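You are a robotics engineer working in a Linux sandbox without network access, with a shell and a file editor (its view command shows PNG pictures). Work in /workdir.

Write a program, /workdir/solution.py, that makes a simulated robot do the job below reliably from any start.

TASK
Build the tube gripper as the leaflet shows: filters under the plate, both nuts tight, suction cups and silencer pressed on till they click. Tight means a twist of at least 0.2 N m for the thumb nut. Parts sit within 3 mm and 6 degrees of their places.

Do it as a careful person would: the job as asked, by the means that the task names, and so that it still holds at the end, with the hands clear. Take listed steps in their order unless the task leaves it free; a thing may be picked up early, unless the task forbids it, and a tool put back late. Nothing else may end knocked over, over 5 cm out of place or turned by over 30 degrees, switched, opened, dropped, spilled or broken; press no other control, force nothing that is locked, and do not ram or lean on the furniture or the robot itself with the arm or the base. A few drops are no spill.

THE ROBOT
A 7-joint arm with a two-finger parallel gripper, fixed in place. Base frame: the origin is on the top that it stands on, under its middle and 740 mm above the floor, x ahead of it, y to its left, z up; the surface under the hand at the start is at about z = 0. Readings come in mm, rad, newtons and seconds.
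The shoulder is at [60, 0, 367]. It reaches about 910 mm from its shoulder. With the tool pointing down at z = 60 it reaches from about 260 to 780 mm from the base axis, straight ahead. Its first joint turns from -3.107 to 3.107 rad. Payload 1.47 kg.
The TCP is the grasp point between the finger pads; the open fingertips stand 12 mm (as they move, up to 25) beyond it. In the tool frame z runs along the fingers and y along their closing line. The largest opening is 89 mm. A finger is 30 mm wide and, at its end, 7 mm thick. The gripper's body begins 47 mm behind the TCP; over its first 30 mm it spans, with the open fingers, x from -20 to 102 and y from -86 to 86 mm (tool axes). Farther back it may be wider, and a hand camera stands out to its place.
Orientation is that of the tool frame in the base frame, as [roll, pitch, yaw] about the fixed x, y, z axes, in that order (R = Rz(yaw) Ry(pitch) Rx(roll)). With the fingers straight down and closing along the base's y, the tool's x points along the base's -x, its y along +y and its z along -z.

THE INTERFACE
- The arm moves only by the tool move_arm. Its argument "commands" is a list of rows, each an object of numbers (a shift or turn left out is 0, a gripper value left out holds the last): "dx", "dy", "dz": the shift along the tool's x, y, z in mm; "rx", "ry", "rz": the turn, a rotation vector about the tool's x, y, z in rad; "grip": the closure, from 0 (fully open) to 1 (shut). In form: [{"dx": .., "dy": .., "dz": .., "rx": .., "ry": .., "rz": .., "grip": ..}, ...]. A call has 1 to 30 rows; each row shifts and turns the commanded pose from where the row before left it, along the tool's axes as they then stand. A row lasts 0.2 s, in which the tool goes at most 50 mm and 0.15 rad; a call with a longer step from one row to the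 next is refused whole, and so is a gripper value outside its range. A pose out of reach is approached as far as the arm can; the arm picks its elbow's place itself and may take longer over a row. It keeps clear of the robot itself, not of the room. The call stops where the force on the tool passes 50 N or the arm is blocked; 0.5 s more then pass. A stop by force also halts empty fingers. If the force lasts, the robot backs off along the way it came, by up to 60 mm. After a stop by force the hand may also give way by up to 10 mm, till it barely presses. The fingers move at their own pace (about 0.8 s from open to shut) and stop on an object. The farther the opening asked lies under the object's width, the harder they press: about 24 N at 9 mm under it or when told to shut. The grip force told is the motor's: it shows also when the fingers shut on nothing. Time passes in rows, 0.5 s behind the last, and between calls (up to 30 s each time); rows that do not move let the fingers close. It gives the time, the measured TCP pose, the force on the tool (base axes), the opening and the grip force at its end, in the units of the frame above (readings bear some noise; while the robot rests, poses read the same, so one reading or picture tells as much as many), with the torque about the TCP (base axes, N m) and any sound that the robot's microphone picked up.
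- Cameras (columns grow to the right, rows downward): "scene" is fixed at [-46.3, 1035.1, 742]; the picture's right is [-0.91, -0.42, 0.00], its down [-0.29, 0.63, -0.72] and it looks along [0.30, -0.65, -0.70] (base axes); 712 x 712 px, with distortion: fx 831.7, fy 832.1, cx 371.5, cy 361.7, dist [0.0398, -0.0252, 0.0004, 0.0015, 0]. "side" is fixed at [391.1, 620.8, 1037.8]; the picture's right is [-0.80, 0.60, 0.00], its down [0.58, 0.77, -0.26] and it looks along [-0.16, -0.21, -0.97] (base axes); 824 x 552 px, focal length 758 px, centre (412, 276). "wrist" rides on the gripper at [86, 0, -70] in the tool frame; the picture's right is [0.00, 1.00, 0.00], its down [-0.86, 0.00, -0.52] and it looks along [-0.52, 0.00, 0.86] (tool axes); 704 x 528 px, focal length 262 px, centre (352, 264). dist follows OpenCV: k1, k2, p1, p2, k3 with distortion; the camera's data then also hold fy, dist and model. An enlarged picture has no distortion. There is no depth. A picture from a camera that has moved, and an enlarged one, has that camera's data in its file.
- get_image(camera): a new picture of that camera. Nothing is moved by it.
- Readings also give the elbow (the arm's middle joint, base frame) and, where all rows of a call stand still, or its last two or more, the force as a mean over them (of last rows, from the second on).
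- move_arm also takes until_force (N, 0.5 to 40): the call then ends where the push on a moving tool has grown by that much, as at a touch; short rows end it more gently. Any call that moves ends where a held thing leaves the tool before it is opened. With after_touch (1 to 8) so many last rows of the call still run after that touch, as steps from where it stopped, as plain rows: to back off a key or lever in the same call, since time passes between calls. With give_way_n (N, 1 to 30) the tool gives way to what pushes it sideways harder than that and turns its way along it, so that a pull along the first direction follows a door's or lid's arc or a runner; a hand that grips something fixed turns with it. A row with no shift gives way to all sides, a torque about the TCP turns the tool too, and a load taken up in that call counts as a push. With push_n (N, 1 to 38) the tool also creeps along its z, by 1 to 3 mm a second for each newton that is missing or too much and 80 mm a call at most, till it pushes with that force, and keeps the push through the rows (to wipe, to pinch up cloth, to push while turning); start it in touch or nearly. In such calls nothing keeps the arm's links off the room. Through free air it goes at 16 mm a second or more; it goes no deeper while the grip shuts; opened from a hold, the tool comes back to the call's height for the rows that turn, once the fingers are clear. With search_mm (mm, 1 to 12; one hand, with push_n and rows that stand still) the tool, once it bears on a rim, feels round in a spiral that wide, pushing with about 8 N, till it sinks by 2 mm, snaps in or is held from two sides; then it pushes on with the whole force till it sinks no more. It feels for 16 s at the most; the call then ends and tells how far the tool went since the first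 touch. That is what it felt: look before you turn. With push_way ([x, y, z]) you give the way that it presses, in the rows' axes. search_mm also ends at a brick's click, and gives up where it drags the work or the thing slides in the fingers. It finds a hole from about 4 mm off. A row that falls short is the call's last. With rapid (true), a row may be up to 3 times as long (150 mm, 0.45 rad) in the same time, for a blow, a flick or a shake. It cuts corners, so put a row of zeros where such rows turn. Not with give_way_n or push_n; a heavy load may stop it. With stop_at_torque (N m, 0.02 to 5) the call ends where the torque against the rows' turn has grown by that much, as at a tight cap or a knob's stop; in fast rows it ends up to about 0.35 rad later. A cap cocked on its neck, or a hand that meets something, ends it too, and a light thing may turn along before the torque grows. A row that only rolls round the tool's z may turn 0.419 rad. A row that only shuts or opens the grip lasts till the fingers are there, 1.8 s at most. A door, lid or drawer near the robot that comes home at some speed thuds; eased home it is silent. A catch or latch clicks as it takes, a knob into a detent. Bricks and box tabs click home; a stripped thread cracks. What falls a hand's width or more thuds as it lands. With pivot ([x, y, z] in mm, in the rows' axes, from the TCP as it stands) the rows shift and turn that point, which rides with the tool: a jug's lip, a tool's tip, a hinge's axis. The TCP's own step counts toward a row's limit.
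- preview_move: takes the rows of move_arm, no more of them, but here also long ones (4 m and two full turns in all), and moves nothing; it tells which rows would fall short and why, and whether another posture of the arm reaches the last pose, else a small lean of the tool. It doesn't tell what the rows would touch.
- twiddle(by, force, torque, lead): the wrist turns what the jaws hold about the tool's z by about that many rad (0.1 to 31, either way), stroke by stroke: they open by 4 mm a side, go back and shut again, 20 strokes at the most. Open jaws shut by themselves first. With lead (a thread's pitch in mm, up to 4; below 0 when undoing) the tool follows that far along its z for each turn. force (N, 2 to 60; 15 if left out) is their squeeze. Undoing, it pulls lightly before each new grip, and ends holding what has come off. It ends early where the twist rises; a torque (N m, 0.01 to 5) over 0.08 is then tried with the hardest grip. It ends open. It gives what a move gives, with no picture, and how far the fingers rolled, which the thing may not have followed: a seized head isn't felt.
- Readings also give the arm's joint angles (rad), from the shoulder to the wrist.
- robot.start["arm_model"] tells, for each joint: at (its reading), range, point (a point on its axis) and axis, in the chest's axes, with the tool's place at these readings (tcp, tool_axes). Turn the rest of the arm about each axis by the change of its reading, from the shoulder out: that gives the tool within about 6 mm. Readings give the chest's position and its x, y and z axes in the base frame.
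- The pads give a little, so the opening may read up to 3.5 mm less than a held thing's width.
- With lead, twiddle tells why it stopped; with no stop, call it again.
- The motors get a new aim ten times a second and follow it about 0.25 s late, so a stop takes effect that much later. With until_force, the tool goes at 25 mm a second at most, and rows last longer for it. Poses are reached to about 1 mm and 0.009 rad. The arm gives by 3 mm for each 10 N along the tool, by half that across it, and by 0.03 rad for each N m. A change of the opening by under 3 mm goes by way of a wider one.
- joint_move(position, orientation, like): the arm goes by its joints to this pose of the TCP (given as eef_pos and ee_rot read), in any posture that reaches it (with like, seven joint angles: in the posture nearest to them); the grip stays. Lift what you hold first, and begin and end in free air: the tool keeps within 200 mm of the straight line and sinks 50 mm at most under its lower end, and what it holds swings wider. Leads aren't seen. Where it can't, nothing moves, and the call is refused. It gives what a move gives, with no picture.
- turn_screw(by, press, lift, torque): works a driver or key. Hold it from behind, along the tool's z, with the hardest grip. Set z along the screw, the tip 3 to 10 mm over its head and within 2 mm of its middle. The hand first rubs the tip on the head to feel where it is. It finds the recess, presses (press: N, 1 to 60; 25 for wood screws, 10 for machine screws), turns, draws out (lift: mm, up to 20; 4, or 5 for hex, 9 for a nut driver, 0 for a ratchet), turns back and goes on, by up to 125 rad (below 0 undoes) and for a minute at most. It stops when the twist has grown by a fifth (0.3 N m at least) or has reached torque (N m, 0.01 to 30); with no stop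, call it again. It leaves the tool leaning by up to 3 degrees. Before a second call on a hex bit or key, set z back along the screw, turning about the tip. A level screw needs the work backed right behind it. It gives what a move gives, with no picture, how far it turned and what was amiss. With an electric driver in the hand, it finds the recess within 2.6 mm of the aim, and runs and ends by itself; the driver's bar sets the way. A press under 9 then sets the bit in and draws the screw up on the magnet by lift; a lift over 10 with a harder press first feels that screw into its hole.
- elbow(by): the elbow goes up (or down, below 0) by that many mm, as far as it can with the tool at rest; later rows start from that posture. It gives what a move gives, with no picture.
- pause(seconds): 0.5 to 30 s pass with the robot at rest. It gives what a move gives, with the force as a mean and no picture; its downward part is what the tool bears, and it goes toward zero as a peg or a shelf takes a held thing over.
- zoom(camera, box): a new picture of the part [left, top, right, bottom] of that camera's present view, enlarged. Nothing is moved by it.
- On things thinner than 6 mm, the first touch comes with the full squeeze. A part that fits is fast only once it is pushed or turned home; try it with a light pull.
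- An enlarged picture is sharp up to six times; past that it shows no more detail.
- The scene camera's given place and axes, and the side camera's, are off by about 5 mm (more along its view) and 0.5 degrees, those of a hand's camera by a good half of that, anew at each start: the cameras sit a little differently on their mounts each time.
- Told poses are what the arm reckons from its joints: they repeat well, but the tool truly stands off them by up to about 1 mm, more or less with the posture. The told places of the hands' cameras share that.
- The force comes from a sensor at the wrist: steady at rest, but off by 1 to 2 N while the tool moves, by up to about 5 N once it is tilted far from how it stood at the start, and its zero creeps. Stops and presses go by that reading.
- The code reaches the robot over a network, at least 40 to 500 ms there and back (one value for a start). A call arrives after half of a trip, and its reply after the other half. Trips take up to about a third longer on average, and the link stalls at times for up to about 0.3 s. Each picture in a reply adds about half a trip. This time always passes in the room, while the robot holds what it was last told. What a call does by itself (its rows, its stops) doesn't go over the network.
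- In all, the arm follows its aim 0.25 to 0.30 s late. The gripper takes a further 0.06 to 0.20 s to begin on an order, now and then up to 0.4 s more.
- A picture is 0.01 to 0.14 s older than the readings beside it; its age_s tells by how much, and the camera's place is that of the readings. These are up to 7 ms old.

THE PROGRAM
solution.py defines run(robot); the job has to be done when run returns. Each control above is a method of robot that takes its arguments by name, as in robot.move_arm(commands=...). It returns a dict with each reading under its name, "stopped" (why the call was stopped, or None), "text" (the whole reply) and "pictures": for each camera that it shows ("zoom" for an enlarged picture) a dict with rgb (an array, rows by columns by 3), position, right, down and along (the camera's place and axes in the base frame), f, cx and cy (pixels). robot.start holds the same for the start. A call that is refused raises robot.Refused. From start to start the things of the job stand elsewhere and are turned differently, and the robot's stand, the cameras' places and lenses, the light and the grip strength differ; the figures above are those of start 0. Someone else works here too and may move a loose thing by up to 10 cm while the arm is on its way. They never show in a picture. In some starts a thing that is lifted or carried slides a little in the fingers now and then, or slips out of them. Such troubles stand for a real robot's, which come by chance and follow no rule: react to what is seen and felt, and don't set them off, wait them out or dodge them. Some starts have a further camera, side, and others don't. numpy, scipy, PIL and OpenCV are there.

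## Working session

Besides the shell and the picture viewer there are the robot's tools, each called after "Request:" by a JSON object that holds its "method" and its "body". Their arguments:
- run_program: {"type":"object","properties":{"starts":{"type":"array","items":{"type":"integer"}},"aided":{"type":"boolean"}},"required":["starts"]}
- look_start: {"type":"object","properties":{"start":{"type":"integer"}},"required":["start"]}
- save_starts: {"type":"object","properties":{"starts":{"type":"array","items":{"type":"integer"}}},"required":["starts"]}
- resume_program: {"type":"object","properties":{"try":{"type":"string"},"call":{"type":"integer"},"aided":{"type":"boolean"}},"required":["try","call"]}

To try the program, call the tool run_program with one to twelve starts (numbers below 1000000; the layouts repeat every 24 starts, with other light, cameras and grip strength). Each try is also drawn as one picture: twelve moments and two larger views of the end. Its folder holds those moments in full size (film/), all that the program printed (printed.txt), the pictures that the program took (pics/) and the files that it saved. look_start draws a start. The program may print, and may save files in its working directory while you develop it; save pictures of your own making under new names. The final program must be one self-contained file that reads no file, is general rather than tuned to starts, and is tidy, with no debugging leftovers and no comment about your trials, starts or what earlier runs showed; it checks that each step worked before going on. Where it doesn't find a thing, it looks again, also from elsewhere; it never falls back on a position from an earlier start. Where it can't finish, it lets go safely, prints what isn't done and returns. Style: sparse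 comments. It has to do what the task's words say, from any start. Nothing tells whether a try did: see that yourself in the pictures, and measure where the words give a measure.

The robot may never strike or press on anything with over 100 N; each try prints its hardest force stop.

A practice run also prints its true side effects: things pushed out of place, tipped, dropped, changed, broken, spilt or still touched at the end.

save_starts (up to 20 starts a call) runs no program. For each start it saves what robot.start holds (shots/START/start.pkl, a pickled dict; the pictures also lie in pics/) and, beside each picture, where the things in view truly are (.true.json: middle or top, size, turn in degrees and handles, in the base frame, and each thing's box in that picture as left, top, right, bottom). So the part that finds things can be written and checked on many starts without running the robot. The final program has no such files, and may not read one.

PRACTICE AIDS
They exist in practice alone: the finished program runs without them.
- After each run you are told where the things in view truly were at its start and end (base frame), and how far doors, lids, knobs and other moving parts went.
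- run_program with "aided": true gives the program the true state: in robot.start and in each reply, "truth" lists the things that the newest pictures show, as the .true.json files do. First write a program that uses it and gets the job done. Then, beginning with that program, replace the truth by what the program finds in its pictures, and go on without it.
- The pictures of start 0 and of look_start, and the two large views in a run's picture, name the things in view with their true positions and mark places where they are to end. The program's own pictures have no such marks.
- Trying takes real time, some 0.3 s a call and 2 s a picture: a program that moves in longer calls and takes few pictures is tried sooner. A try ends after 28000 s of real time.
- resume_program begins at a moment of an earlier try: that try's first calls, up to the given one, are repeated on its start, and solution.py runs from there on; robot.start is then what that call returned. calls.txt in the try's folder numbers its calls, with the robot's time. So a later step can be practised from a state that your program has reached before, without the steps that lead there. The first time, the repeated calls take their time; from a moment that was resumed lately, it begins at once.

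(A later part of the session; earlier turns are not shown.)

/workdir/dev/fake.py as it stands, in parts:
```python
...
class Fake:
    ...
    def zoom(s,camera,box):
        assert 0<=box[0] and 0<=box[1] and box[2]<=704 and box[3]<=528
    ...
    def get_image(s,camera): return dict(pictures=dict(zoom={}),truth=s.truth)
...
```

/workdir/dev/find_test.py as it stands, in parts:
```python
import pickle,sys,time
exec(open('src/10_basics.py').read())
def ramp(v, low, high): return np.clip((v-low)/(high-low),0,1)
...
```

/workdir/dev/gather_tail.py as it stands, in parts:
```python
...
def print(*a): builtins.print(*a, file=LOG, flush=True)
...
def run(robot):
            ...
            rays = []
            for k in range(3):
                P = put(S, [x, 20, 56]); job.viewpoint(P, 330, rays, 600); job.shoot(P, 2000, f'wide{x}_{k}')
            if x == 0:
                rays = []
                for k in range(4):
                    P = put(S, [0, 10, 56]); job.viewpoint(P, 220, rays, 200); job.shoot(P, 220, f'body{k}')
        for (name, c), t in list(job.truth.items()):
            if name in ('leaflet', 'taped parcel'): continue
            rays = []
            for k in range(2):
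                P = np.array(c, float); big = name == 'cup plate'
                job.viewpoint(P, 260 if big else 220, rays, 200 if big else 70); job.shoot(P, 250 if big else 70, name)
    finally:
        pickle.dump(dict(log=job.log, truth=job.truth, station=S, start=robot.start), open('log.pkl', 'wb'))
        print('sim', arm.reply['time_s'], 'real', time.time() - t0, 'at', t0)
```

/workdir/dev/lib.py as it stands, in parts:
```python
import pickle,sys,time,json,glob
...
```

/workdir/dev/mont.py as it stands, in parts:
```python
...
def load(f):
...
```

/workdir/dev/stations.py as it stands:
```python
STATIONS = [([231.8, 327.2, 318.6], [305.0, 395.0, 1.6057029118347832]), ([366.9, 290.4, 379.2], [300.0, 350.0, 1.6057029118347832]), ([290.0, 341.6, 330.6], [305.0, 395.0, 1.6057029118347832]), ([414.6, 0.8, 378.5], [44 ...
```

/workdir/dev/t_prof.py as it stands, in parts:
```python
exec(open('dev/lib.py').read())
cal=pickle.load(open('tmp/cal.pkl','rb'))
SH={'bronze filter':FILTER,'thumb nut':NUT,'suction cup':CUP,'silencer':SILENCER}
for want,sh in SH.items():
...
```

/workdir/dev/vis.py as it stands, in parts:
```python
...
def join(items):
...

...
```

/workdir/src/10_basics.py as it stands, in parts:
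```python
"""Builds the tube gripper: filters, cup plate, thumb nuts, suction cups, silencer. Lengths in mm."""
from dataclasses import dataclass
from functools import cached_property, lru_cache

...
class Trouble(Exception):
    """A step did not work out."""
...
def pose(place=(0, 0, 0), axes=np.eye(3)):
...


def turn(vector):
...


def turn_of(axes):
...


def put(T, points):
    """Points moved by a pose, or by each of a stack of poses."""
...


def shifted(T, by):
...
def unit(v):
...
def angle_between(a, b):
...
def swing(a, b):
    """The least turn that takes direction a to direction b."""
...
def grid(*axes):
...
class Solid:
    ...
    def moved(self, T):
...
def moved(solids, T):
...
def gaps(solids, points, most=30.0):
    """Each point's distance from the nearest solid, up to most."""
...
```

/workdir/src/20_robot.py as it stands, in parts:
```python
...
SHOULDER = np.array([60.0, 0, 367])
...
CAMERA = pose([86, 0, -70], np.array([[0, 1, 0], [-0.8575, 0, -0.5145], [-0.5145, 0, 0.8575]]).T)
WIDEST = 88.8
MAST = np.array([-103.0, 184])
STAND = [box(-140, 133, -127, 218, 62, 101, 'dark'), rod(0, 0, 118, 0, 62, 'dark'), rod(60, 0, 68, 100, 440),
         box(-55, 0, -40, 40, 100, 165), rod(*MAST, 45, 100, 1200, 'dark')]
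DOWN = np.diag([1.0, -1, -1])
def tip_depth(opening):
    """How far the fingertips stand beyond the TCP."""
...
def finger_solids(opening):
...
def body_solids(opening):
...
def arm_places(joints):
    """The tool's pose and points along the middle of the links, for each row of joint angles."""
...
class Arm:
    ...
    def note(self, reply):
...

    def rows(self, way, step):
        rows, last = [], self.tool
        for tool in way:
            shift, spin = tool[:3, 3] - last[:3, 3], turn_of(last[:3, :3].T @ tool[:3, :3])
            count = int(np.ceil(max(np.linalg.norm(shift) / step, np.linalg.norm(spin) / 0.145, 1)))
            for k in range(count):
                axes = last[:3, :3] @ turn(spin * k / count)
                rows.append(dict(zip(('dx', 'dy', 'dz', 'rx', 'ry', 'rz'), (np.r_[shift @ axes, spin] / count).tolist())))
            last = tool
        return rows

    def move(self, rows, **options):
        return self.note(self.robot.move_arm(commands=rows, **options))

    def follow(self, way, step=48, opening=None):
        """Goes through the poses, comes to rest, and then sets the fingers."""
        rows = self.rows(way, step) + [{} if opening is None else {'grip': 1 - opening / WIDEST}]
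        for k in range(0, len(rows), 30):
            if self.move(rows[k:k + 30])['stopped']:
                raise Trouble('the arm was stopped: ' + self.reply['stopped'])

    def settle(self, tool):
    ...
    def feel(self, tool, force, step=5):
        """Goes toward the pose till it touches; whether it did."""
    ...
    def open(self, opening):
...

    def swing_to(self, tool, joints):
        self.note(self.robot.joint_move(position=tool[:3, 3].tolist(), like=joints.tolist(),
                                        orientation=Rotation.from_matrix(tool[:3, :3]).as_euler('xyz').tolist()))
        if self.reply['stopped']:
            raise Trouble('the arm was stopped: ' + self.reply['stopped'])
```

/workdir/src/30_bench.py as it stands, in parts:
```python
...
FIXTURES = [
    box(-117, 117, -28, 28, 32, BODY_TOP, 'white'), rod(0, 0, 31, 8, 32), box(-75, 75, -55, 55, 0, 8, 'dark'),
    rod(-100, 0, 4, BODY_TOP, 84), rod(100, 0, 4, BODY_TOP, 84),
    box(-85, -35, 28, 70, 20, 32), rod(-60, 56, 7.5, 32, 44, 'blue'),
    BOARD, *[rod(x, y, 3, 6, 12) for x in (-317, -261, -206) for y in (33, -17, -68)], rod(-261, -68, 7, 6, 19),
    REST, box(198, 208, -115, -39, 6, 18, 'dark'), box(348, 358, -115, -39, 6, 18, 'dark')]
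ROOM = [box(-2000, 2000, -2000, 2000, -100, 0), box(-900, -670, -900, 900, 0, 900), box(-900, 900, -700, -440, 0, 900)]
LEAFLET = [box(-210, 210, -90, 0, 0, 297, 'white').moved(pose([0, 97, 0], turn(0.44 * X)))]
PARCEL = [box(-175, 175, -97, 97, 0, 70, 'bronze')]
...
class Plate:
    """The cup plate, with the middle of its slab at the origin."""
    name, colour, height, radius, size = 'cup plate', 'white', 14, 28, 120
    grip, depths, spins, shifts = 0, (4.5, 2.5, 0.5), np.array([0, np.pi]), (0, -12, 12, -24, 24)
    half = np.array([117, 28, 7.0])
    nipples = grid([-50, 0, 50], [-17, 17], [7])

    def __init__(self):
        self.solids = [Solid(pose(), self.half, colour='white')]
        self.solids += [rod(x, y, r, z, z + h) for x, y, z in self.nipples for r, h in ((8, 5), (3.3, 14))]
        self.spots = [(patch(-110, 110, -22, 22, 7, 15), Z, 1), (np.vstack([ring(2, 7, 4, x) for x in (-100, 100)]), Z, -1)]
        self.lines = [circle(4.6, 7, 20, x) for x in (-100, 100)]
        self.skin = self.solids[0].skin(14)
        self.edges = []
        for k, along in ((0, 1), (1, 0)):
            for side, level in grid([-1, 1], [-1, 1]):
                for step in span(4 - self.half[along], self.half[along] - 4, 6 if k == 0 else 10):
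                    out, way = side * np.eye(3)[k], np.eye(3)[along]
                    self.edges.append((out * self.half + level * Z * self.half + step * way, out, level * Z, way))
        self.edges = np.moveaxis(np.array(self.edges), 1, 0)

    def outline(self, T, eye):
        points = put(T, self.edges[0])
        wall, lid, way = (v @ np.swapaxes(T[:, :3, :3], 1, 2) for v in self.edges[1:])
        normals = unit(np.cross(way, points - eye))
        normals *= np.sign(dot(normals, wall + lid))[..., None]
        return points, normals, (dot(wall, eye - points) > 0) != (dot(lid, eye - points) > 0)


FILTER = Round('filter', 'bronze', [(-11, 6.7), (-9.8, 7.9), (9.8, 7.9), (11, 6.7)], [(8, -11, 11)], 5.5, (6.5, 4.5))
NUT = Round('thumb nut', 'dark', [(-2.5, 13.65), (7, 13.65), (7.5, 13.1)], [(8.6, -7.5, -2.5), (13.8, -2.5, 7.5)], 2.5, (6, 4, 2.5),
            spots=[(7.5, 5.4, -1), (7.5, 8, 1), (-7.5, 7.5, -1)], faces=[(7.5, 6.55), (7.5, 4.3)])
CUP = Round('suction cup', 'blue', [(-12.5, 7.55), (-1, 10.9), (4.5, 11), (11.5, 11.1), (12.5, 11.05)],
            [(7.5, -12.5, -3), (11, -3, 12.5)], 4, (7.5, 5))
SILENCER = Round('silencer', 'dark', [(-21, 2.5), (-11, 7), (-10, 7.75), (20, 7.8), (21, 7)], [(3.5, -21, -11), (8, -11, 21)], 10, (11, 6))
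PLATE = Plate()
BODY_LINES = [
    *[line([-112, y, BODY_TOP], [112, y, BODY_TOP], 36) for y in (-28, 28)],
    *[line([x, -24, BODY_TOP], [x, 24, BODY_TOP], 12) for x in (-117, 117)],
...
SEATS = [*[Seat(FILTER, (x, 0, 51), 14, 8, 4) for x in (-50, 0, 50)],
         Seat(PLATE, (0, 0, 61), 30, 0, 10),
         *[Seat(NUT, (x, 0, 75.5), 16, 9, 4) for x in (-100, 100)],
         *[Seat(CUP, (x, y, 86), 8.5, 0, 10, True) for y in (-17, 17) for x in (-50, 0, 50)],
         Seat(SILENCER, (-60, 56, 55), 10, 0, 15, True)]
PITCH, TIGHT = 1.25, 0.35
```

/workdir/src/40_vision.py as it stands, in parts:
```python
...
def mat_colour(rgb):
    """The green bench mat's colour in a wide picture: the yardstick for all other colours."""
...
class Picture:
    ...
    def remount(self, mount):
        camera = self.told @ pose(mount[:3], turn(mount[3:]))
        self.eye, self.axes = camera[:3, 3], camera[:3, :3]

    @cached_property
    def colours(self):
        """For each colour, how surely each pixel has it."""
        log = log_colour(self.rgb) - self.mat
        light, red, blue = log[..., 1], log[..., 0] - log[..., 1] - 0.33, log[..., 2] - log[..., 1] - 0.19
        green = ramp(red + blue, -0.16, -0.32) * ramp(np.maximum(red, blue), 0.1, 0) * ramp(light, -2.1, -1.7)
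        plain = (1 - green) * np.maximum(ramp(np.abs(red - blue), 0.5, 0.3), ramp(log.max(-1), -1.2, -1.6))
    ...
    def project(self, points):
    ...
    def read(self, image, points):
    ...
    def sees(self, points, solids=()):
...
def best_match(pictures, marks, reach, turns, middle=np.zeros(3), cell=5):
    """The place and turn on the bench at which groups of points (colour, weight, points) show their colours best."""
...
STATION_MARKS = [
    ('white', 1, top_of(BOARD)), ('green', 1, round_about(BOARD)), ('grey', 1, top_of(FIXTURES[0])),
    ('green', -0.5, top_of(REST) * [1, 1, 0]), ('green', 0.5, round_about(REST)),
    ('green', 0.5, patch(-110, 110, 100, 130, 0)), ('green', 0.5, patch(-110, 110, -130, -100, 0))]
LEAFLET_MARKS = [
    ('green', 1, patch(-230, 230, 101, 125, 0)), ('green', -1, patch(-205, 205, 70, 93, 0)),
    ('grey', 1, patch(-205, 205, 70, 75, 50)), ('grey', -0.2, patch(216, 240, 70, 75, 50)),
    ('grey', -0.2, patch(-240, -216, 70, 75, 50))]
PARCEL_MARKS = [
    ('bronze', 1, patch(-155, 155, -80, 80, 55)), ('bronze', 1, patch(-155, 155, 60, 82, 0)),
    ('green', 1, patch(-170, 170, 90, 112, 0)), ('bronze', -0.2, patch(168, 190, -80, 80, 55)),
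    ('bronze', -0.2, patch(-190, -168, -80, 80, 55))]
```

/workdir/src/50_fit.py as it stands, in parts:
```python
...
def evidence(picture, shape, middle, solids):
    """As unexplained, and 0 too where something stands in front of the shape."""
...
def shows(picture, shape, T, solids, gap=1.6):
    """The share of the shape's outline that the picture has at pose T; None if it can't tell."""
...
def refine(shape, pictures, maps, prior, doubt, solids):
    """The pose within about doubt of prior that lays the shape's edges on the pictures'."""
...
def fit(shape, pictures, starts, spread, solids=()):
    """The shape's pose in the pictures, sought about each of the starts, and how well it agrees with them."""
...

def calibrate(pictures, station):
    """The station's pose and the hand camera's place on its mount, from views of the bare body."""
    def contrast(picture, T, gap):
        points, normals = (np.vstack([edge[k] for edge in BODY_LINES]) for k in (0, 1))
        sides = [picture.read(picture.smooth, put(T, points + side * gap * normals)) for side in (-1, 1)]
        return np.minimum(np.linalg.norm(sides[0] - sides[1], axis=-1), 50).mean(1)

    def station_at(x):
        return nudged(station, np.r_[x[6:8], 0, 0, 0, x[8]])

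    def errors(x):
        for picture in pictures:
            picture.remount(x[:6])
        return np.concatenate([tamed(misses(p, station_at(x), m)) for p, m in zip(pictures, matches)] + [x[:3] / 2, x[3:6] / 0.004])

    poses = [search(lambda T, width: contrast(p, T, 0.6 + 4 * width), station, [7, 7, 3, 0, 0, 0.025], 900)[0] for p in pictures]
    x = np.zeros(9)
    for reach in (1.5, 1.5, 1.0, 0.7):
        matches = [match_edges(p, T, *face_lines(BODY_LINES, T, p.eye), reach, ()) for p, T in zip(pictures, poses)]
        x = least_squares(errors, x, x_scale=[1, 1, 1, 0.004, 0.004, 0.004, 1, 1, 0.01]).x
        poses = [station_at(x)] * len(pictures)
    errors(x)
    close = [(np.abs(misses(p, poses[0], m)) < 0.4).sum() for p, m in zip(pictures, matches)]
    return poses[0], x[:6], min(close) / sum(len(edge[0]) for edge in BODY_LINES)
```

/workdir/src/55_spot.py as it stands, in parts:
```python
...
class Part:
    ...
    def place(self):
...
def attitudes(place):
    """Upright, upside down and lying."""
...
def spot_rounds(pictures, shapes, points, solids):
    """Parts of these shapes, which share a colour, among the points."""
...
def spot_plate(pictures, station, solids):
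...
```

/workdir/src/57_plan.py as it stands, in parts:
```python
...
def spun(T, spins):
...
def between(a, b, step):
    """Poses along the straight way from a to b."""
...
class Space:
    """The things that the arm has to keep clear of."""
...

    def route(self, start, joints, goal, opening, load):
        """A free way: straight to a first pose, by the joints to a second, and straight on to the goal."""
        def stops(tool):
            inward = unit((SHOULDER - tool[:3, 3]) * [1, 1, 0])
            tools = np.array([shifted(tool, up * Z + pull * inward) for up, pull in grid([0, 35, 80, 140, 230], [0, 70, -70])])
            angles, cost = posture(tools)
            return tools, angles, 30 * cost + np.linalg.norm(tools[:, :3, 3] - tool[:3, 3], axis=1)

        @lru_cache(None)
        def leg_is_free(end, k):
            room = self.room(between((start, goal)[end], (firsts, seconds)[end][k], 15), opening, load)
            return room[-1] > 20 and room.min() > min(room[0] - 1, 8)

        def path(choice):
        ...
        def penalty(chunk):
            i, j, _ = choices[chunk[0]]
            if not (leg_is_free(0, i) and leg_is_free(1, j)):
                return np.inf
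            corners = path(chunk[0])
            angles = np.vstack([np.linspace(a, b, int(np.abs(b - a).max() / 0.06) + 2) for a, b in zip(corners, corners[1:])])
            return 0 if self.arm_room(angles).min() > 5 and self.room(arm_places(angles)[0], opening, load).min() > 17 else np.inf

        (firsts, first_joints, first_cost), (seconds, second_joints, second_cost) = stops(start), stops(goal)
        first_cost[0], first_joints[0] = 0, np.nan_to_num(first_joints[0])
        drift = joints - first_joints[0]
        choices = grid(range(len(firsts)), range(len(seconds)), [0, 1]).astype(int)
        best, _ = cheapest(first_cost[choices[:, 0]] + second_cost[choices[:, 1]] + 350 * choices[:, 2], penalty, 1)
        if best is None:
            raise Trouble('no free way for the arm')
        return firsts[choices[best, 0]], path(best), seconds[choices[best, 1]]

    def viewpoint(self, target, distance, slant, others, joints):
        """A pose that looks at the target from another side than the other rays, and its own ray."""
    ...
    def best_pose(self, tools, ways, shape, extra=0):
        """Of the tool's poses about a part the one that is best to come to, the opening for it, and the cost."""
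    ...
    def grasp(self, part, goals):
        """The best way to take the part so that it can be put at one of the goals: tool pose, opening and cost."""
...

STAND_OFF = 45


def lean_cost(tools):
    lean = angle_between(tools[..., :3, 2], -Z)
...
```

```bash
cd /workdir && cat > dev/t_plan.py <<'E'
exec(open('dev/lib.py').read()); exec(open('dev/stations.py').read())
SH={'bronze filter':FILTER,'thumb nut':NUT,'suction cup':CUP,'silencer':SILENCER,'cup plate':PLATE}
def truth(n):
    out={}
    for f in glob.glob(f'shots/{n}/pics/*.true.json'):
        j=json.load(open(f)); j=j if isinstance(j,list) else j.get('things',j)
        for t in j: out[t['name'],tuple(t['centre'])]=t
    return list(out.values())
for n in map(int,sys.argv[1:]):
    x,y,yaw=STATIONS[n][1]; yaw=round(yaw/(np.pi/4))*np.pi/4; S=pose([x,y,0],turn(yaw*Z)); tr=truth(n)
    fixed=STAND+moved(FIXTURES+ROOM,S)
    parts=[]
    for t in tr:
        T=pose(np.array(t['centre'],float)*[1,1,0],turn(np.radians(t['yaw'])*Z))
        if t['name']=='leaflet': fixed+=moved(LEAFLET,pose(T[:3,3],S[:3,:3]))
        elif t['name']=='taped parcel': fixed+=moved(PARCEL,T)
        else:
            sh=SH[t['name']]; T[2,3]=t['centre'][2]-(7 if sh is PLATE else 0.3)
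            if t['tilt']>60: T[:3,:3]=T[:3,:3]@turn(np.radians(t['tilt'])*X)
            parts.append(Part(sh,T))
    mounted=[]; print('==',n)
    for seat in SEATS:
        c=[p for p in parts if p.shape is seat.shape]
        if not c: continue
        part=c[0]; parts.remove(part); sh=part.shape
        sp=Space(fixed+mounted+[s for p in parts for s in p.solids]); t0=time.time()
        home=S@pose(np.array(seat.place)+seat.slack*Z)
        tool,op,cost=sp.grasp(part,spun(home,sh.spins)); t1=time.time()-t0
        if tool is None: print('  ',sh.name,'NONE',put(np.linalg.inv(S),part.place).round(),round(np.linalg.norm((part.place-SHOULDER)[:2])),round(t1,1),'tilt',np.degrees(angle_between(part.T[:3,2],Z)).round())
        elif cost>3 or t1>2: print('  ',sh.name,put(np.linalg.inv(S),part.place).round(),round(np.linalg.norm((part.place-SHOULDER)[:2])),'cost',round(cost,1),'op',op,'lean',np.degrees(angle_between(tool[:3,2],-Z)).round(),'in hand',put(np.linalg.inv(tool),part.place).round(1),'t',round(t1,1))
        mounted+=moved(sh.solids,S@pose(seat.place))
E
python dev/t_plan.py 0 1 2 3 4 5 6 7 8 9 10 11 > tmp/a.txt 2>&1 & python dev/t_plan.py 12 13 14 15 16 17 18 19 20 21 22 23 > tmp/b.txt 2>&1; wait; cat tmp/a.txt tmp/b.txt
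```

```text
== 0
== 1
   filter [135. -15.  11.] 548 cost 1.8 op 30 lean 0.0 in hand [-5.   0.  23.6] t 2.2
== 2
   cup plate NONE [337. -49.  21.] 789 0.0 tilt 0.0
== 3
   filter [101. -42.  11.] 483 cost 2.3 op 30 lean 0.0 in hand [-9.  -0.  23.6] t 2.7
== 4
== 5
== 6
   suction cup [-292. -175.   13.] 832 cost 3.9 op 36 lean 40.0 in hand [-2.6  0.  22.6] t 0.4
   suction cup [-132. -116.   11.] 668 cost 7.4 op 36 lean 60.0 in hand [-7.  0. 23.] t 0.9
== 7
== 8
   cup plate [343. -30.  20.] 777 cost 3.5 op 70 lean 20.0 in hand [-22.6   0.   28.9] t 0.7
== 9
   filter [ 402. -148.   11.] 407 cost 3.4 op 30 lean 0.0 in hand [ 9.   0.  23.6] t 2.8
   cup plate [391. -63.  19.] 321 cost 3.3 op 70 lean 0.0 in hand [24.   0.  20.7] t 1.1
== 10
   suction cup NONE [  11. -106.   13.] 508 0.0 tilt 180.0
== 11
== 12
== 13
   suction cup NONE [-137.  -17.   11.] 361 0.8 tilt 90.0
== 14
== 15
   suction cup NONE [-253. -154.   13.] 697 0.0 tilt 180.0
   suction cup [-401. -132.   13.] 810 cost 3.6 op 36 lean 30.0 in hand [ 2.   0.  20.5] t 1.1
== 16
== 17
== 18
   suction cup [-138.   68.   13.] 240 cost 2.0 op 36 lean 10.0 in hand [ 0.7  0.  23.5] t 2.0
== 19
== 20
   filter [245. 173.  11.] 554 cost 2.8 op 30 lean 0.0 in hand [-9.  -0.  23.6] t 2.4
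== 21
== 22
   suction cup [-11. -48.  21.] 447 cost 1.5 op 36 lean 10.0 in hand [-8.3 -0.  21. ] t 2.2
== 23
   filter [341.  35.  11.] 658 cost 1.9 op 30 lean 0.0 in hand [-9.  -0.  23.6] t 2.1
```

```bash
cd /workdir && ls runs/016_start25 runs/016_start25/pics | head -30; head -20 runs/016_start25/calls.txt | cut -c1-200; du -sh runs; df -h /workdir | tail -1; python - <<'E'
import pickle
d=pickle.load(open('/workdir/shots/3/start.pkl','rb')); print(d.keys()); print({k:v for k,v in d['pictures']['wrist'].items() if k!='rgb'})
E
```

```text
runs/016_start25:
calls.txt
film
film.png
log.pkl
log.txt
pics
printed.txt
solution.py

runs/016_start25/pics:
000_scene.json
000_scene.png
000_side.json
000_side.png
000_wrist.json
000_wrist.png
004_wrist.json
004_wrist.png
007_wrist.json
007_wrist.png
012_wrist.json
012_wrist.png
015_zoom.json
015_zoom.png
018_zoom.json
018_zoom.png
020_zoom.json
020_zoom.png
023_zoom.json
1 4.0 s move_arm
2 6.2 s move_arm
3 6.5 s get_image
4 12.7 s move_arm
5 13.1 s get_image
6 20.2 s move_arm
7 21.9 s move_arm
8 23.2 s elbow
9 23.7 s get_image
10 26.0 s move_arm
11 26.4 s zoom
12 31.5 s move_arm
13 31.9 s zoom
14 35.8 s move_arm
15 36.2 s zoom
16 42.1 s move_arm
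17 42.5 s zoom
18 46.2 s move_arm
19 46.7 s get_image
20 52.2 s move_arm
1.1G	runs
/dev/vda        252G  2.7G   79G   4% /
dict_keys(['stopped', 'text', 'time_s', 'eef_pos', 'ee_rot', 'force', 'ft_torque', 'gripper_width', 'grasp_force', 'joint angles', 'elbow', 'chest position', 'chest axes', 'pictures', 'arm_model'])
{'position': array([328.9,   0.7, 448.5]), 'right': array([0.0015, 1.    , 0.0021]), 'down': array([ 0.8548, -0.0023,  0.519 ]), 'along': array([ 0.519 ,  0.001 , -0.8548]), 'f': 261.8, 'cx': 352.0, 'cy': 264.0, 'age_s': 0.036}
```

```bash
cd /workdir && python - <<'E'
s=open('src/10_basics.py').read()
s=s.replace("from dataclasses import dataclass\n","from copy import copy\nfrom dataclasses import dataclass\n")
open('src/10_basics.py','w').write(s)

s=open('src/40_vision.py').read()
s=s.replace('''        camera = self.told @ pose(mount[:3], turn(mount[3:]))
        self.eye, self.axes = camera[:3, 3], camera[:3, :3]
''','''        camera = self.told @ pose(mount[:3], turn(mount[3:]))
        self.mount, self.eye, self.axes = mount, camera[:3, 3], camera[:3, :3]

    def moved(self, T):
        other = copy(self)
        other.told, other.hand = T @ self.told, moved(self.hand, T)
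        other.remount(self.mount)
        return other
''')
open('src/40_vision.py','w').write(s)

s=open('src/20_robot.py').read()
old=s[s.index('    def swing_to('):]
new='''    def swing(self, joints, goal, tool):
        """Goes straight by the joints, in pieces short enough to bulge and sink little."""
        for count in range(1, 7):
            angles = np.linspace(joints, goal, 2 * count + 1)
            tools = arm_places(angles)[0]
            a, middle, b = tools[:-1:2, :3, 3], tools[1::2, :3, 3], tools[2::2, :3, 3]
            if np.linalg.norm(middle - (a + b) / 2, axis=1).max() < 140 and (middle - (a + b) / 2)[:, 2].min() > -30:
                break
        tools[-1] = tools[-1] if tool is None else tool
        for tool, like in zip(tools[2::2], angles[2::2]):
            orientation = Rotation.from_matrix(tool[:3, :3]).as_euler('xyz')
            self.note(self.robot.joint_move(position=tool[:3, 3].tolist(), orientation=orientation.tolist(), like=like.tolist()))
            self.check()


'''
s=s.replace(old,new)
s=s.replace('''            if self.move(rows[k:k + 30])['stopped']:
                raise Trouble('the arm was stopped: ' + self.reply['stopped'])
''','''            self.move(rows[k:k + 30])
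            self.check()
''')
s=s.replace('''    def rows(self, way, step):''','''    def check(self):
        if self.reply['stopped']:
            raise Trouble('the arm was stopped: ' + self.reply['stopped'])

    def rows(self, way, step):''')
s=s.replace("WIDEST = 88.8\n","WIDEST = 88.8\nSTAND_OFF = 45\n")
open('src/20_robot.py','w').write(s)

s=open('src/57_plan.py').read()
s=s.replace("STAND_OFF = 45\n\n\n","")
s=s.replace("        first_cost[0], first_joints[0] = 0, np.nan_to_num(first_joints[0])\n        drift = joints - first_joints[0]\n","        first_cost[0], drift = 0, joints - first_joints[0]\n")
s=s.replace("def route(self, start, joints, goal, opening, load):","def route(self, start, joints, goal, openings, load):")
s=s.replace('''            room = self.room(between((start, goal)[end], (firsts, seconds)[end][k], 15), opening, load)
            return room[-1] > 20 and room.min() > min(room[0] - 1, 8)
''','''            tools = between((start, goal)[end], (firsts, seconds)[end][k], 15)
            room = self.room(tools, openings[end], load)
            return room.min() > min(room[0] - 1, 8) and self.room(tools[-1], max(openings), load) > 20
''').replace("self.room(arm_places(angles)[0], opening, load)","self.room(arm_places(angles)[0], openings[1], load)")
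open('src/57_plan.py','w').write(s)
E
cat > src/60_job.py <<'E'
# ---------------------------------------------------------------- what is where

class Bench:
    def __init__(self):
        self.station, self.fixed, self.done, self.loose = pose(), STAND, [], []

    def locate(self, pictures, anew):
        """Finds the station with the leaflet and the parcels behind it."""
        def match(marks, reach, turns, place):
            yaw = turn_of(self.station[:3, :3])[2]
            return best_match(pictures, marks, reach, yaw + turns, put(self.station, place))[0]

        if anew:
            self.station = best_match(pictures, STATION_MARKS, 750, np.arange(0, 2 * np.pi, 0.075), cell=8)[0]
        self.station = match(STATION_MARKS, 45, np.linspace(-0.08, 0.08, 9), [0, 0, 0])
        self.backdrop = STAND + moved(LEAFLET, match(LEAFLET_MARKS, 100, np.linspace(-0.3, 0.3, 21), [0, -320, 0]))
        for x in (-430, 430):
            self.backdrop += moved(PARCEL, match(PARCEL_MARKS, 40, np.linspace(-0.12, 0.12, 7), [x, -318, 0]))

    def home(self, seat):
        return self.station @ pose(seat.place)

    def solids(self, but=None, loose=True):
        mounted = [s for seat in self.done if seat is not but for s in moved(seat.shape.solids, self.home(seat))]
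        lying = [s for part in self.loose if loose and part is not but for s in part.solids]
        return self.backdrop + moved(FIXTURES + ROOM, self.station) + mounted + lying

    def space(self, but=None):
        return Space(self.solids(but))

    def is_gone(self, part, pictures):
        points = put(part.T, part.shape.spots[0][0])
        for picture in pictures:
            seen = picture.sees(points, self.solids(part))
            if seen.mean() > 0.7 and picture.read(picture.colours[part.shape.colour], points[seen]).mean() < 0.12:
                return True
        return False

    def update(self, pictures, middle, reach):
        """Brings the list of loose parts within reach of the middle up to date."""
        self.loose = [p for p in self.loose if np.linalg.norm(p.place - middle) > reach or not self.is_gone(p, pictures)]
        if reach > 150 and PLATE not in [thing.shape for thing in self.done + self.loose]:
            self.add(spot_plate(pictures, self.station, self.solids()))
        points = np.vstack([grid(np.arange(-600, 600, 3), np.arange(-250, 380, 3), [9, 17, 27]),
                            grid(np.arange(-117, 117, 3), np.arange(-27, 28, 3), [64, 78])])
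        points = put(self.station, points)
        points = points[np.linalg.norm((points - middle)[:, :2], axis=1) < reach]
        for shapes in ([FILTER], [CUP], [NUT, SILENCER]):
            for part in sorted(spot_rounds(pictures, shapes, points, self.solids()), key=lambda part: -part.quality):
                self.add(part)

    def add(self, part):
        twins = [p for p in self.loose if p.shape.colour == part.shape.colour and np.linalg.norm(p.place - part.place) < 16]
        if part.quality > 0.33 and not twins and gaps(self.solids(), part.place[None])[0] > 0:
            self.loose.append(part)

    def free_spots(self, part):
        """A few places on the mat with room to put the part down and to take it up again."""
        spots = put(self.station, grid(np.arange(-480, 481, 20), np.arange(-170, 261, 20), [0]))
        others = [s for s in self.solids(part) if s.frame[2, 3] > 0]
        room = gaps(others, spots + 3 * Z, 200) - part.shape.size
        room = np.minimum(room, gaps(others, spots + 70 * Z, 200) - part.shape.size)
        cost = np.abs(np.linalg.norm((spots - SHOULDER)[:, :2], axis=1) - 520) / 100 - np.minimum(room, 110) / 25
        cost += np.where(room > 20, np.linalg.norm(spots - part.place, axis=1) / 400, np.inf)
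        chosen = []
        while len(chosen) < 3 and np.isfinite(cost).any():
            chosen.append(spots[cost.argmin()])
            cost[np.linalg.norm(spots - chosen[-1], axis=1) < 120] = np.inf
        return chosen

    def rests(self, part, lying):
        """Poses in which the part could stand, or lie, on the mat."""
        shape = part.shape
        axes = [turn(side * np.pi / 2 * Y) for side in (-1, 1)] if lying else [np.eye(3)]
        height = shape.radius if lying else shape.height / 2
        return np.array([pose(spot + height * Z, turn(spin * Z) @ a) for spot in self.free_spots(part)
                         for a in axes for spin in np.arange(0, 2 * np.pi, np.pi / 8)])


# ---------------------------------------------------------------- the job

class Job:
    def __init__(self, robot):
        self.robot, self.arm, self.bench = robot, Arm(robot), Bench()
        self.held, self.mount, self.surveys = None, np.zeros(6), 0
        self.mat = mat_colour(robot.start['pictures']['scene']['rgb'])
        self.lens = Picture(robot.start['pictures']['wrist'], self.mat).moved(np.linalg.inv(self.arm.tool))

    # moving and looking

    def travel(self, tool, opening=None):
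        arm = self.arm
        load = put(self.held.T, self.held.shape.skin) if self.held else np.zeros((0, 3))
        first, corners, second = self.bench.space().route(arm.tool, arm.joints, tool, (arm.opening, opening or arm.opening), load)
        if opening and abs(opening - arm.opening) > 1 or not np.allclose(first, arm.tool):
            arm.follow([] if np.allclose(first, arm.tool) else [first], opening=opening)
        for k in range(1, len(corners)):
            arm.swing(corners[k - 1], corners[k], second if k == len(corners) - 1 else None)
        if not np.allclose(second, tool):
            arm.follow([tool])

    def hand(self):
        return moved(finger_solids(self.arm.opening) + body_solids(self.arm.opening), self.arm.tool)

    def shoot(self, target=None, field=None):
        """A picture from the hand's camera; with field, enlarged to that many mm about the target."""
        if field is None:
            return Picture(self.robot.get_image(camera='wrist')['pictures']['wrist'], self.mat, self.hand(), self.mount)
        lens, target = self.lens, put(np.linalg.inv(self.arm.tool), target)
        half = np.clip(field * lens.f[0] / np.linalg.norm(target - lens.eye) / lens.size[1], 1 / 6, 0.99) * lens.size / 2
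        middle = np.clip(lens.project(target), half, lens.size - half)
        reply = self.robot.zoom(camera='wrist', box=np.round(np.r_[middle - half, middle + half]).astype(int).tolist())
        return Picture(reply['pictures']['zoom'], self.mat, self.hand(), self.mount)

    def views(self, target, count, distance, slant, field=None):
        pictures, rays = [], []
        for _ in range(count):
            tool, ray = self.bench.space().viewpoint(target, distance, slant, rays, self.arm.joints)
            self.travel(tool, WIDEST)
            pictures.append(self.shoot(target, field))
            rays.append(ray)
        return pictures

    def wide_views(self, x, y=20):
        return self.views(put(self.bench.station, [x, y, 56]), 3, 330, 0.5)

    def get_bearings(self):
        """Finds the station, measures it and the camera's mount, and lists the loose parts."""
        bench = self.bench
        pictures = [Picture(data, mat_colour(data['rgb']), self.hand()) for data in self.robot.start['pictures'].values()]
        for _ in range(3):
            bench.locate(pictures, anew=True)
            wide = self.wide_views(0)
            self.mat = np.median([mat_colour(p.rgb) for p in wide], 0)
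            for picture in wide:
                picture.mat = self.mat
            bench.locate(wide, anew=False)
            station, mount, quality = calibrate(self.views(put(bench.station, [0, 10, 56]), 4, 220, 0.5, 220), bench.station)
            if quality > 0.35:
                break
            pictures += wide
        else:
            raise Trouble('the body was not found')
        self.mount = mount
        for picture in wide + [self.lens]:
            picture.remount(mount)
        wide += self.wide_views(330) + self.wide_views(-330)
        bench.locate(wide, anew=False)
        bench.station = station
        bench.update(wide, station[:3, 3], 800)

    def survey(self):
        self.surveys += 1
        y = (20, 140, -60)[self.surveys % 3]
        self.bench.update([p for x in (300, 0, -300) for p in self.wide_views(x, y)], self.bench.station[:3, 3], 800)

    def look_round(self, place):
        self.bench.update(self.views(place * [1, 1, 0] + 40 * Z, 3, 280, 0.5), place, 220)

    def inspect(self, part):
        """Measures a part from close by, and its neighbours with it; whether it is there."""
        bench, big = self.bench, part.shape is PLATE
        pictures = self.views(part.place, 2, *((280, 0.5, 320) if big else (220, 0.68, 160)))
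        solids = bench.solids(part)
        starts, spread = ([part.T], [7, 7, 7, 0.12, 0.12, 0.06]) if big else (attitudes(part.place), [5, 5, 4, 0.35, 0.35, 0.35])
        fits = [(shape, *fit(shape, pictures, starts, spread, solids)) for shape in SHAPES if shape.colour == part.shape.colour]
        shape, T, quality = max(fits, key=lambda f: f[2])
        there = quality > 0.3 and all((shows(p, shape, T, solids) or 1) > 0.55 for p in pictures)
        if there:
            if not big and T[2, 2] > np.cos(0.07):
                T = pose(T[:3, 3])
            part.shape, part.T, part.quality = shape, T, 1
        else:
            bench.loose.remove(part)
        bench.update(pictures, part.place, 85)
        return there

    def find(self, shape):
        surveys = 0
        for _ in range(12):
            likely = [p for p in self.bench.loose if p.shape is shape or p.shape.colour == shape.colour and p.quality < 0.7]
            if likely:
                part = min(likely, key=lambda p: (p.shape is not shape, p.failures, -p.quality))
                sure = part.quality > 0.6
                if self.inspect(part):
                    if part.shape is shape:
                        return part
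                elif sure:
                    self.look_round(part.place)
            elif surveys < 2:
                surveys += 1
                self.survey()
        raise Trouble(f'no {shape.name} was found')

    # handling parts

    def holds(self, shape):
        return abs(self.arm.opening - 2 * shape.radius) < 2.5

    def pick(self, part, tool, opening):
        arm, bench = self.arm, self.bench
        before = shifted(tool, -STAND_OFF * tool[:3, 2])
        self.travel(before, opening)
        arm.settle(before)
        seen = shows(self.shoot(part.place, 3 * part.shape.size), part.shape, part.T, bench.solids(part), 2.2)
        if seen is not None and seen < 0.55:
            raise Trouble(f'the {part.shape.name} has moved')
        arm.feel(tool, 4)
        if np.linalg.norm(arm.tool[:3, 3] - tool[:3, 3]) > 2.5:
            raise Trouble('the fingers touched something')
        arm.open(0)
        if not self.holds(part.shape):
            raise Trouble(f'the {part.shape.name} was missed')
        bench.loose.remove(part)
        self.held = Part(part.shape, np.linalg.inv(arm.tool) @ part.T, failures=part.failures)
        self.square_up()
        if arm.feel(before, 12):
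            raise Trouble(f'the {part.shape.name} did not come free')

    def square_up(self):
        """The flat pads centre the held part and turn its y along theirs."""
        held = self.held
        axis = unit(held.T[:3, 2] * [1, 0, 1])
        if held.shape is FILTER and axis[2] > 0:
            axis = -axis
        held.T = pose(held.place * [1, 0, 1], np.column_stack([np.cross(-Y, axis), -Y, axis]))

    def check_hold(self):
        """Measures how the part sits in the fingers."""
        held, back = self.held, np.linalg.inv(self.arm.tool)
        if self.holds(held.shape):
            picture = self.shoot(put(self.arm.tool, held.place), 3.2 * held.shape.size).moved(back)
            solids = moved(self.bench.solids(), back)
            held.T = fit_held(held.shape, picture, held.T, solids)
            self.square_up()
            return
        raise Trouble(f'the {held.shape.name} was lost')

    def hover(self, goals, height):
        """Brings the held part over the best of the goals; the tool's pose at that goal, and the opening to let go."""
        def choose(extra):
            tools = goals @ np.linalg.inv(self.held.T)
            turns = Rotation.from_matrix(tools[:, :3, :3] @ self.arm.tool[:3, :3].T).magnitude()
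            shifts = np.linalg.norm(tools[:, :3, 3] - self.arm.tool[:3, 3], axis=1) / 100
            tool, opening, _ = self.bench.space().best_pose(tools, Z, self.held.shape, extra * (turns + shifts))
            if tool is None:
                raise Trouble(f'the {self.held.shape.name} cannot be put down as it is held')
            return tool, opening

        tool, opening = choose(0.05)
        for _ in range(3):
            self.travel(shifted(tool, height * Z))
            self.check_hold()
            tool, opening = choose(2)
            if Rotation.from_matrix(tool[:3, :3] @ self.arm.tool[:3, :3].T).magnitude() < 0.3:
                return tool, opening
        raise Trouble(f'the {self.held.shape.name} keeps turning in the fingers')

    def let_go(self, opening):
        self.arm.open(opening)
        self.held = None
        self.arm.follow([shifted(self.arm.tool, STAND_OFF * Z)], 25)

    def put_down(self, goals):
        tool, opening = self.hover(goals, 35)
        self.arm.settle(shifted(tool, 10 * Z))
        self.arm.feel(shifted(tool, -1.5 * Z), 4, 2.5)
        part = Part(self.held.shape, self.arm.tool @ self.held.T, failures=self.held.failures)
        self.let_go(opening)
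        self.bench.loose.append(part)

    def insert(self, seat):
        arm, home = self.arm, self.bench.home(seat)
        tool, opening = self.hover(self.seat_poses(seat), seat.entry - seat.slack + 16)
        arm.settle(shifted(tool, (seat.entry - seat.slack + 4) * Z))
        clicked = False

        def is_home():
            nonlocal clicked
            clicked = clicked or bool(arm.reply.get('heard'))
            return short() < seat.slack + 2 and clicked >= seat.clicks

        def short():
            return put(arm.tool, self.held.place)[2] - home[2, 3]

        arm.feel(shifted(tool, -(seat.slack + 4) * Z), seat.force, 2)
        if not is_home():
            arm.move([{}] * 10, push_n=seat.force + 6, search_mm=3, push_way=(-Z @ arm.tool[:3, :3]).tolist())
        if not is_home():
            raise Trouble(f'the {seat.shape.name} did not go home')
        self.let_go(opening)

    def seat_poses(self, seat):
        return spun(shifted(self.bench.home(seat), seat.slack * Z), seat.shape.spins)

    def tighten(self, seat):
        """Screws down the nut that sits on its stud."""
        arm, home = self.arm, self.bench.home(seat)
        lowest = home @ pose((tip_depth(2 * NUT.radius) - 3) * Z, DOWN)
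        tool = self.bench.space(seat).best_pose(spun(shifted(lowest, 7.5 * Z), NUT.spins), Z, NUT)[0]
        if tool is None:
            raise Trouble('the nut is out of reach')
        self.travel(shifted(tool, STAND_OFF * Z), 42)
        arm.follow([tool], 20)
        for _ in range(5):
            arm.settle(pose([*home[:2, 3], max(arm.tool[2, 3], lowest[2, 3])], swing(arm.tool[:3, 2], -Z) @ arm.tool[:3, :3]))
            reply = arm.note(self.robot.twiddle(by=5 * np.pi, lead=PITCH, torque=TIGHT))
            if reply['stopped']:
                break
        arm.follow([shifted(arm.tool, STAND_OFF * Z)], 25)
        if 'torque' not in (reply['stopped'] or ''):
            raise Trouble('the nut did not get tight')

    def is_seated(self, seat, pictures):
        scores = [shows(p, seat.shape, self.bench.home(seat), self.bench.solids(seat), 1.8) for p in pictures]
        return max([score for score in scores if score is not None], default=1) > 0.6

    def fetch(self, seat):
        """Takes up a part for the seat; whether it is held fit to go there, or was only put down in a better way."""
        part = self.find(seat.shape)
        part.failures += 1
        space, plans = self.bench.space(part), []
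        options = [(0, self.seat_poses(seat)), (3, self.bench.rests(part, False))]
        if part.shape is not PLATE and part.T[2, 2] < -0.3:
            options.append((5, self.bench.rests(part, True)))
        for price, goals in options:
            if not plans or min(plan[0] for plan in plans) > price + 1:
                tool, opening, cost = space.grasp(part, goals)
                plans.append((cost + price, price, tool, opening, goals))
        _, price, tool, opening, goals = min(plans, key=lambda plan: plan[0])
        if tool is None:
            raise Trouble(f'the {part.shape.name} cannot be gripped where it is')
        self.pick(part, tool, opening)
        if price:
            self.put_down(goals)
        return not price

    def recover(self):
        """Gets the hand empty and clear after something went wrong."""
        arm, held = self.arm, self.held
        if held and arm.opening > 5:
            arm.feel(shifted(arm.tool, 40 * Z), 20)
            self.put_down(self.bench.rests(Part(held.shape, arm.tool @ held.T), False))
            return
        self.held = None
        arm.open(min(max(arm.opening, 16) + 8, WIDEST))
        arm.feel(shifted(arm.tool, -STAND_OFF * arm.tool[:3, 2]), 15)
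        if held:
            self.look_round(arm.tool[:3, 3])

    def fill(self, seat):
        for _ in range(8):
            try:
                if not self.fetch(seat):
                    continue
                self.insert(seat)
                self.bench.done.append(seat)
                if seat.shape is NUT:
                    self.tighten(seat)
                if self.is_seated(seat, [self.shoot(self.bench.home(seat)[:3, 3], 4 * seat.shape.size)]):
                    return
                raise Trouble(f'the {seat.shape.name} does not sit right')
            except (Trouble, self.robot.Refused) as trouble:
                print(f'Trying again: {trouble}.')
                if seat in self.bench.done:
                    self.bench.done.remove(seat)
                    self.bench.loose.append(Part(seat.shape, self.bench.home(seat)))
                self.recover()
        raise Trouble(f'the {seat.shape.name} could not be fitted')

    def build(self):
        self.get_bearings()
        for seat in SEATS:
            self.fill(seat)
        self.arm.follow([shifted(self.arm.tool, 80 * Z)])


def run(robot):
    Job(robot).build()
E
python - <<'E'
s=open('/workdir/src/30_bench.py').read()
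s=s.replace("PLATE = Plate()\n","PLATE = Plate()\nSHAPES = [FILTER, PLATE, NUT, CUP, SILENCER]\n")
open('/workdir/src/30_bench.py','w').write(s)
s=open('/workdir/src/50_fit.py').read()
s=s.replace('''def calibrate(''','''def fit_held(shape, picture, T, solids):
    """A held part's pose in the tool's frame, where it was at T unless it has slid."""
    return refine(shape, [picture], [evidence(picture, shape, T[:3, 3], solids)], T, np.array([0.4, 0.3, 0.4, 0.01, 0.02, 0.01]), solids)


def calibrate(''')
open('/workdir/src/50_fit.py','w').write(s)
E
cat > dev/tail.py <<'E'


# ==== dev logging
import pickle, time, builtins, traceback
np.set_printoptions(precision=1, suppress=True, linewidth=220)
LOG = open('log.txt', 'w'); REC = []; STATE = dict(n=0, depth=0, job=None, t=0)
def log(*a): builtins.print(f"[{STATE['n']:3d} {STATE['t']:5.0f}]" + '  ' * STATE['depth'], *a, file=LOG, flush=True)
def print(*a): log('PRINT', *a); builtins.print(f"[{STATE['n']}]", *a)
def brief(v):
    job = STATE['job']
    if isinstance(v, Part): return f'<{v.shape.name} {brief(v.T)} q{v.quality:.2f}>'
    if isinstance(v, Seat): return f'<seat {v.shape.name} {v.place}>'
    if isinstance(v, (Round, Plate)): return v.name
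    if isinstance(v, Picture): return f'pic{v.n}'
    if isinstance(v, np.ndarray) and v.shape == (4, 4): return f'{v[:3, 3]}/{np.degrees(angle_between(v[:3, 2], Z)):.1f}'
    if isinstance(v, np.ndarray): return str(v) if v.size < 8 else f'array{v.shape}'
    if isinstance(v, (list, tuple)): return '(' + ', '.join(map(brief, v)) + ')' if len(v) < 7 else f'list{len(v)}'
    if isinstance(v, (float, np.floating)): return f'{v:.2f}'
    return str(v) if isinstance(v, (int, bool, str, np.bool_, type(None))) else type(v).__name__
def light(v):
    if isinstance(v, Picture): return ('pic', {k: x for k, x in v.__dict__.items() if k not in ('rgb', 'colours', 'smooth', 'hand')}, light(v.hand))
    if isinstance(v, Solid): return ('solid', v.frame, v.half, v.round, v.colour)
    if isinstance(v, (Round, Plate)): return ('shape', v.name)
    if isinstance(v, Part): return ('part', v.shape.name, v.T.copy(), v.quality)
    if isinstance(v, (list, tuple)): return [light(x) for x in v]
    return v.copy() if isinstance(v, np.ndarray) else v
def watch(owner, name, enter=False, keep=False):
    f = owner[name] if isinstance(owner, dict) else getattr(owner, name)
    skip = not isinstance(owner, dict)
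    def g(*a, **k):
        t = time.process_time(); args = brief(list(a[skip:])[:6]); saved = light(a[skip:]) if keep else None
        if enter: log('>', name, args)
        STATE['depth'] += 1
        try: r = f(*a, **k)
        except Exception as e:
            STATE['depth'] -= 1; log('!', name, '' if enter else args, repr(e)); raise
        STATE['depth'] -= 1; t = time.process_time() - t
        if not enter or r is not None: log('<' if enter else '=', name, '' if enter else args, '->', brief(r), f'cpu {t:.1f}' if t > 1.5 else '')
        if keep: REC.append((STATE['n'], name, saved, light(r)))
        if name == 'update': log('loose', ' '.join(brief(p) for p in a[0].loose))
        return r
    owner.__setitem__(name, g) if isinstance(owner, dict) else setattr(owner, name, g)
for n in ('fit', 'fit_held', 'shows', 'calibrate'): watch(globals(), n, keep=True)
for n in ('grasp',): watch(Space, n)
watch(Bench, 'update')
for n in ('get_bearings', 'survey', 'look_round', 'inspect', 'pick', 'put_down', 'insert', 'tighten', 'recover', 'fill', 'drag', 'inspect_all'):
    if hasattr(Job, n): watch(Job, n, True)
_init = Picture.__init__
def _pinit(self, data, *a): _init(self, data, *a); self.n = data.get('n', 0)
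Picture.__init__ = _pinit
class Spy:
    def __init__(self, robot): self.r, self.start, self.Refused = robot, robot.start, robot.Refused
    def __getattr__(self, name):
        def call(**k):
            try: r = getattr(self.r, name)(**k)
            except self.Refused as e: log('REFUSED', name, e); raise
            STATE['n'] += 1; STATE['t'] = r.get('time_s', STATE['t'])
            for p in (r.get('pictures') or {}).values(): p['n'] = STATE['n']
            if r.get('truth'): REC.append((STATE['n'], 'truth', r['truth'], None))
            opts = {a: b for a, b in k.items() if a not in ('commands', 'position', 'orientation', 'like', 'box', 'camera')}
            if 'eef_pos' in r and (opts or r['stopped'] or r.get('heard') or 'grip' in str(k.get('commands')) and len(k['commands']) == 1):
                log(name, opts, 'p', r['eef_pos'], 'F', r['force'], 'w', r['gripper_width'], r.get('heard') or '', (r['stopped'] or '')[:150], r['text'][-300:].replace('\n', '|') if 'search_mm' in k else '', r.get('fingers rolled', ''))
            if name == 'joint_move':
                off = np.array(r['joint angles']) - k['like']
                if np.abs(off).max() > .15: log('POSTURE off', np.round(off * 100))
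            return r
        return call
_run, _jinit = run, Job.__init__
def _ji(self, robot): STATE['job'] = self; _jinit(self, robot)
Job.__init__ = _ji
def run(robot):
    t0 = time.time()
    try: _run(Spy(robot))
    except Exception: log(traceback.format_exc()); builtins.print(traceback.format_exc()[-600:])
    job = STATE['job']
    log('END done', len(job.bench.done), 'real', round(time.time() - t0), 'cpu', round(time.process_time()), 'station', brief(job.bench.station))
    builtins.print('done', len(job.bench.done), 'sim', STATE['t'])
    pickle.dump(dict(rec=REC, station=job.bench.station, mount=job.mount), open('log.pkl', 'wb'))
E
cat > dev/mk.sh <<'E'
#!/bin/bash
# mk.sh [extra files]: dev build; mk.sh final: clean build
cd /workdir
if [ "$1" = final ]; then cat src/*.py > solution.py; else cat src/*.py dev/tail.py "$@" > solution.py; fi
python -c "import ast;ast.parse(open('solution.py').read())" && wc -l solution.py
E
chmod +x dev/mk.sh; dev/mk.sh
```

```text
1475 solution.py
```

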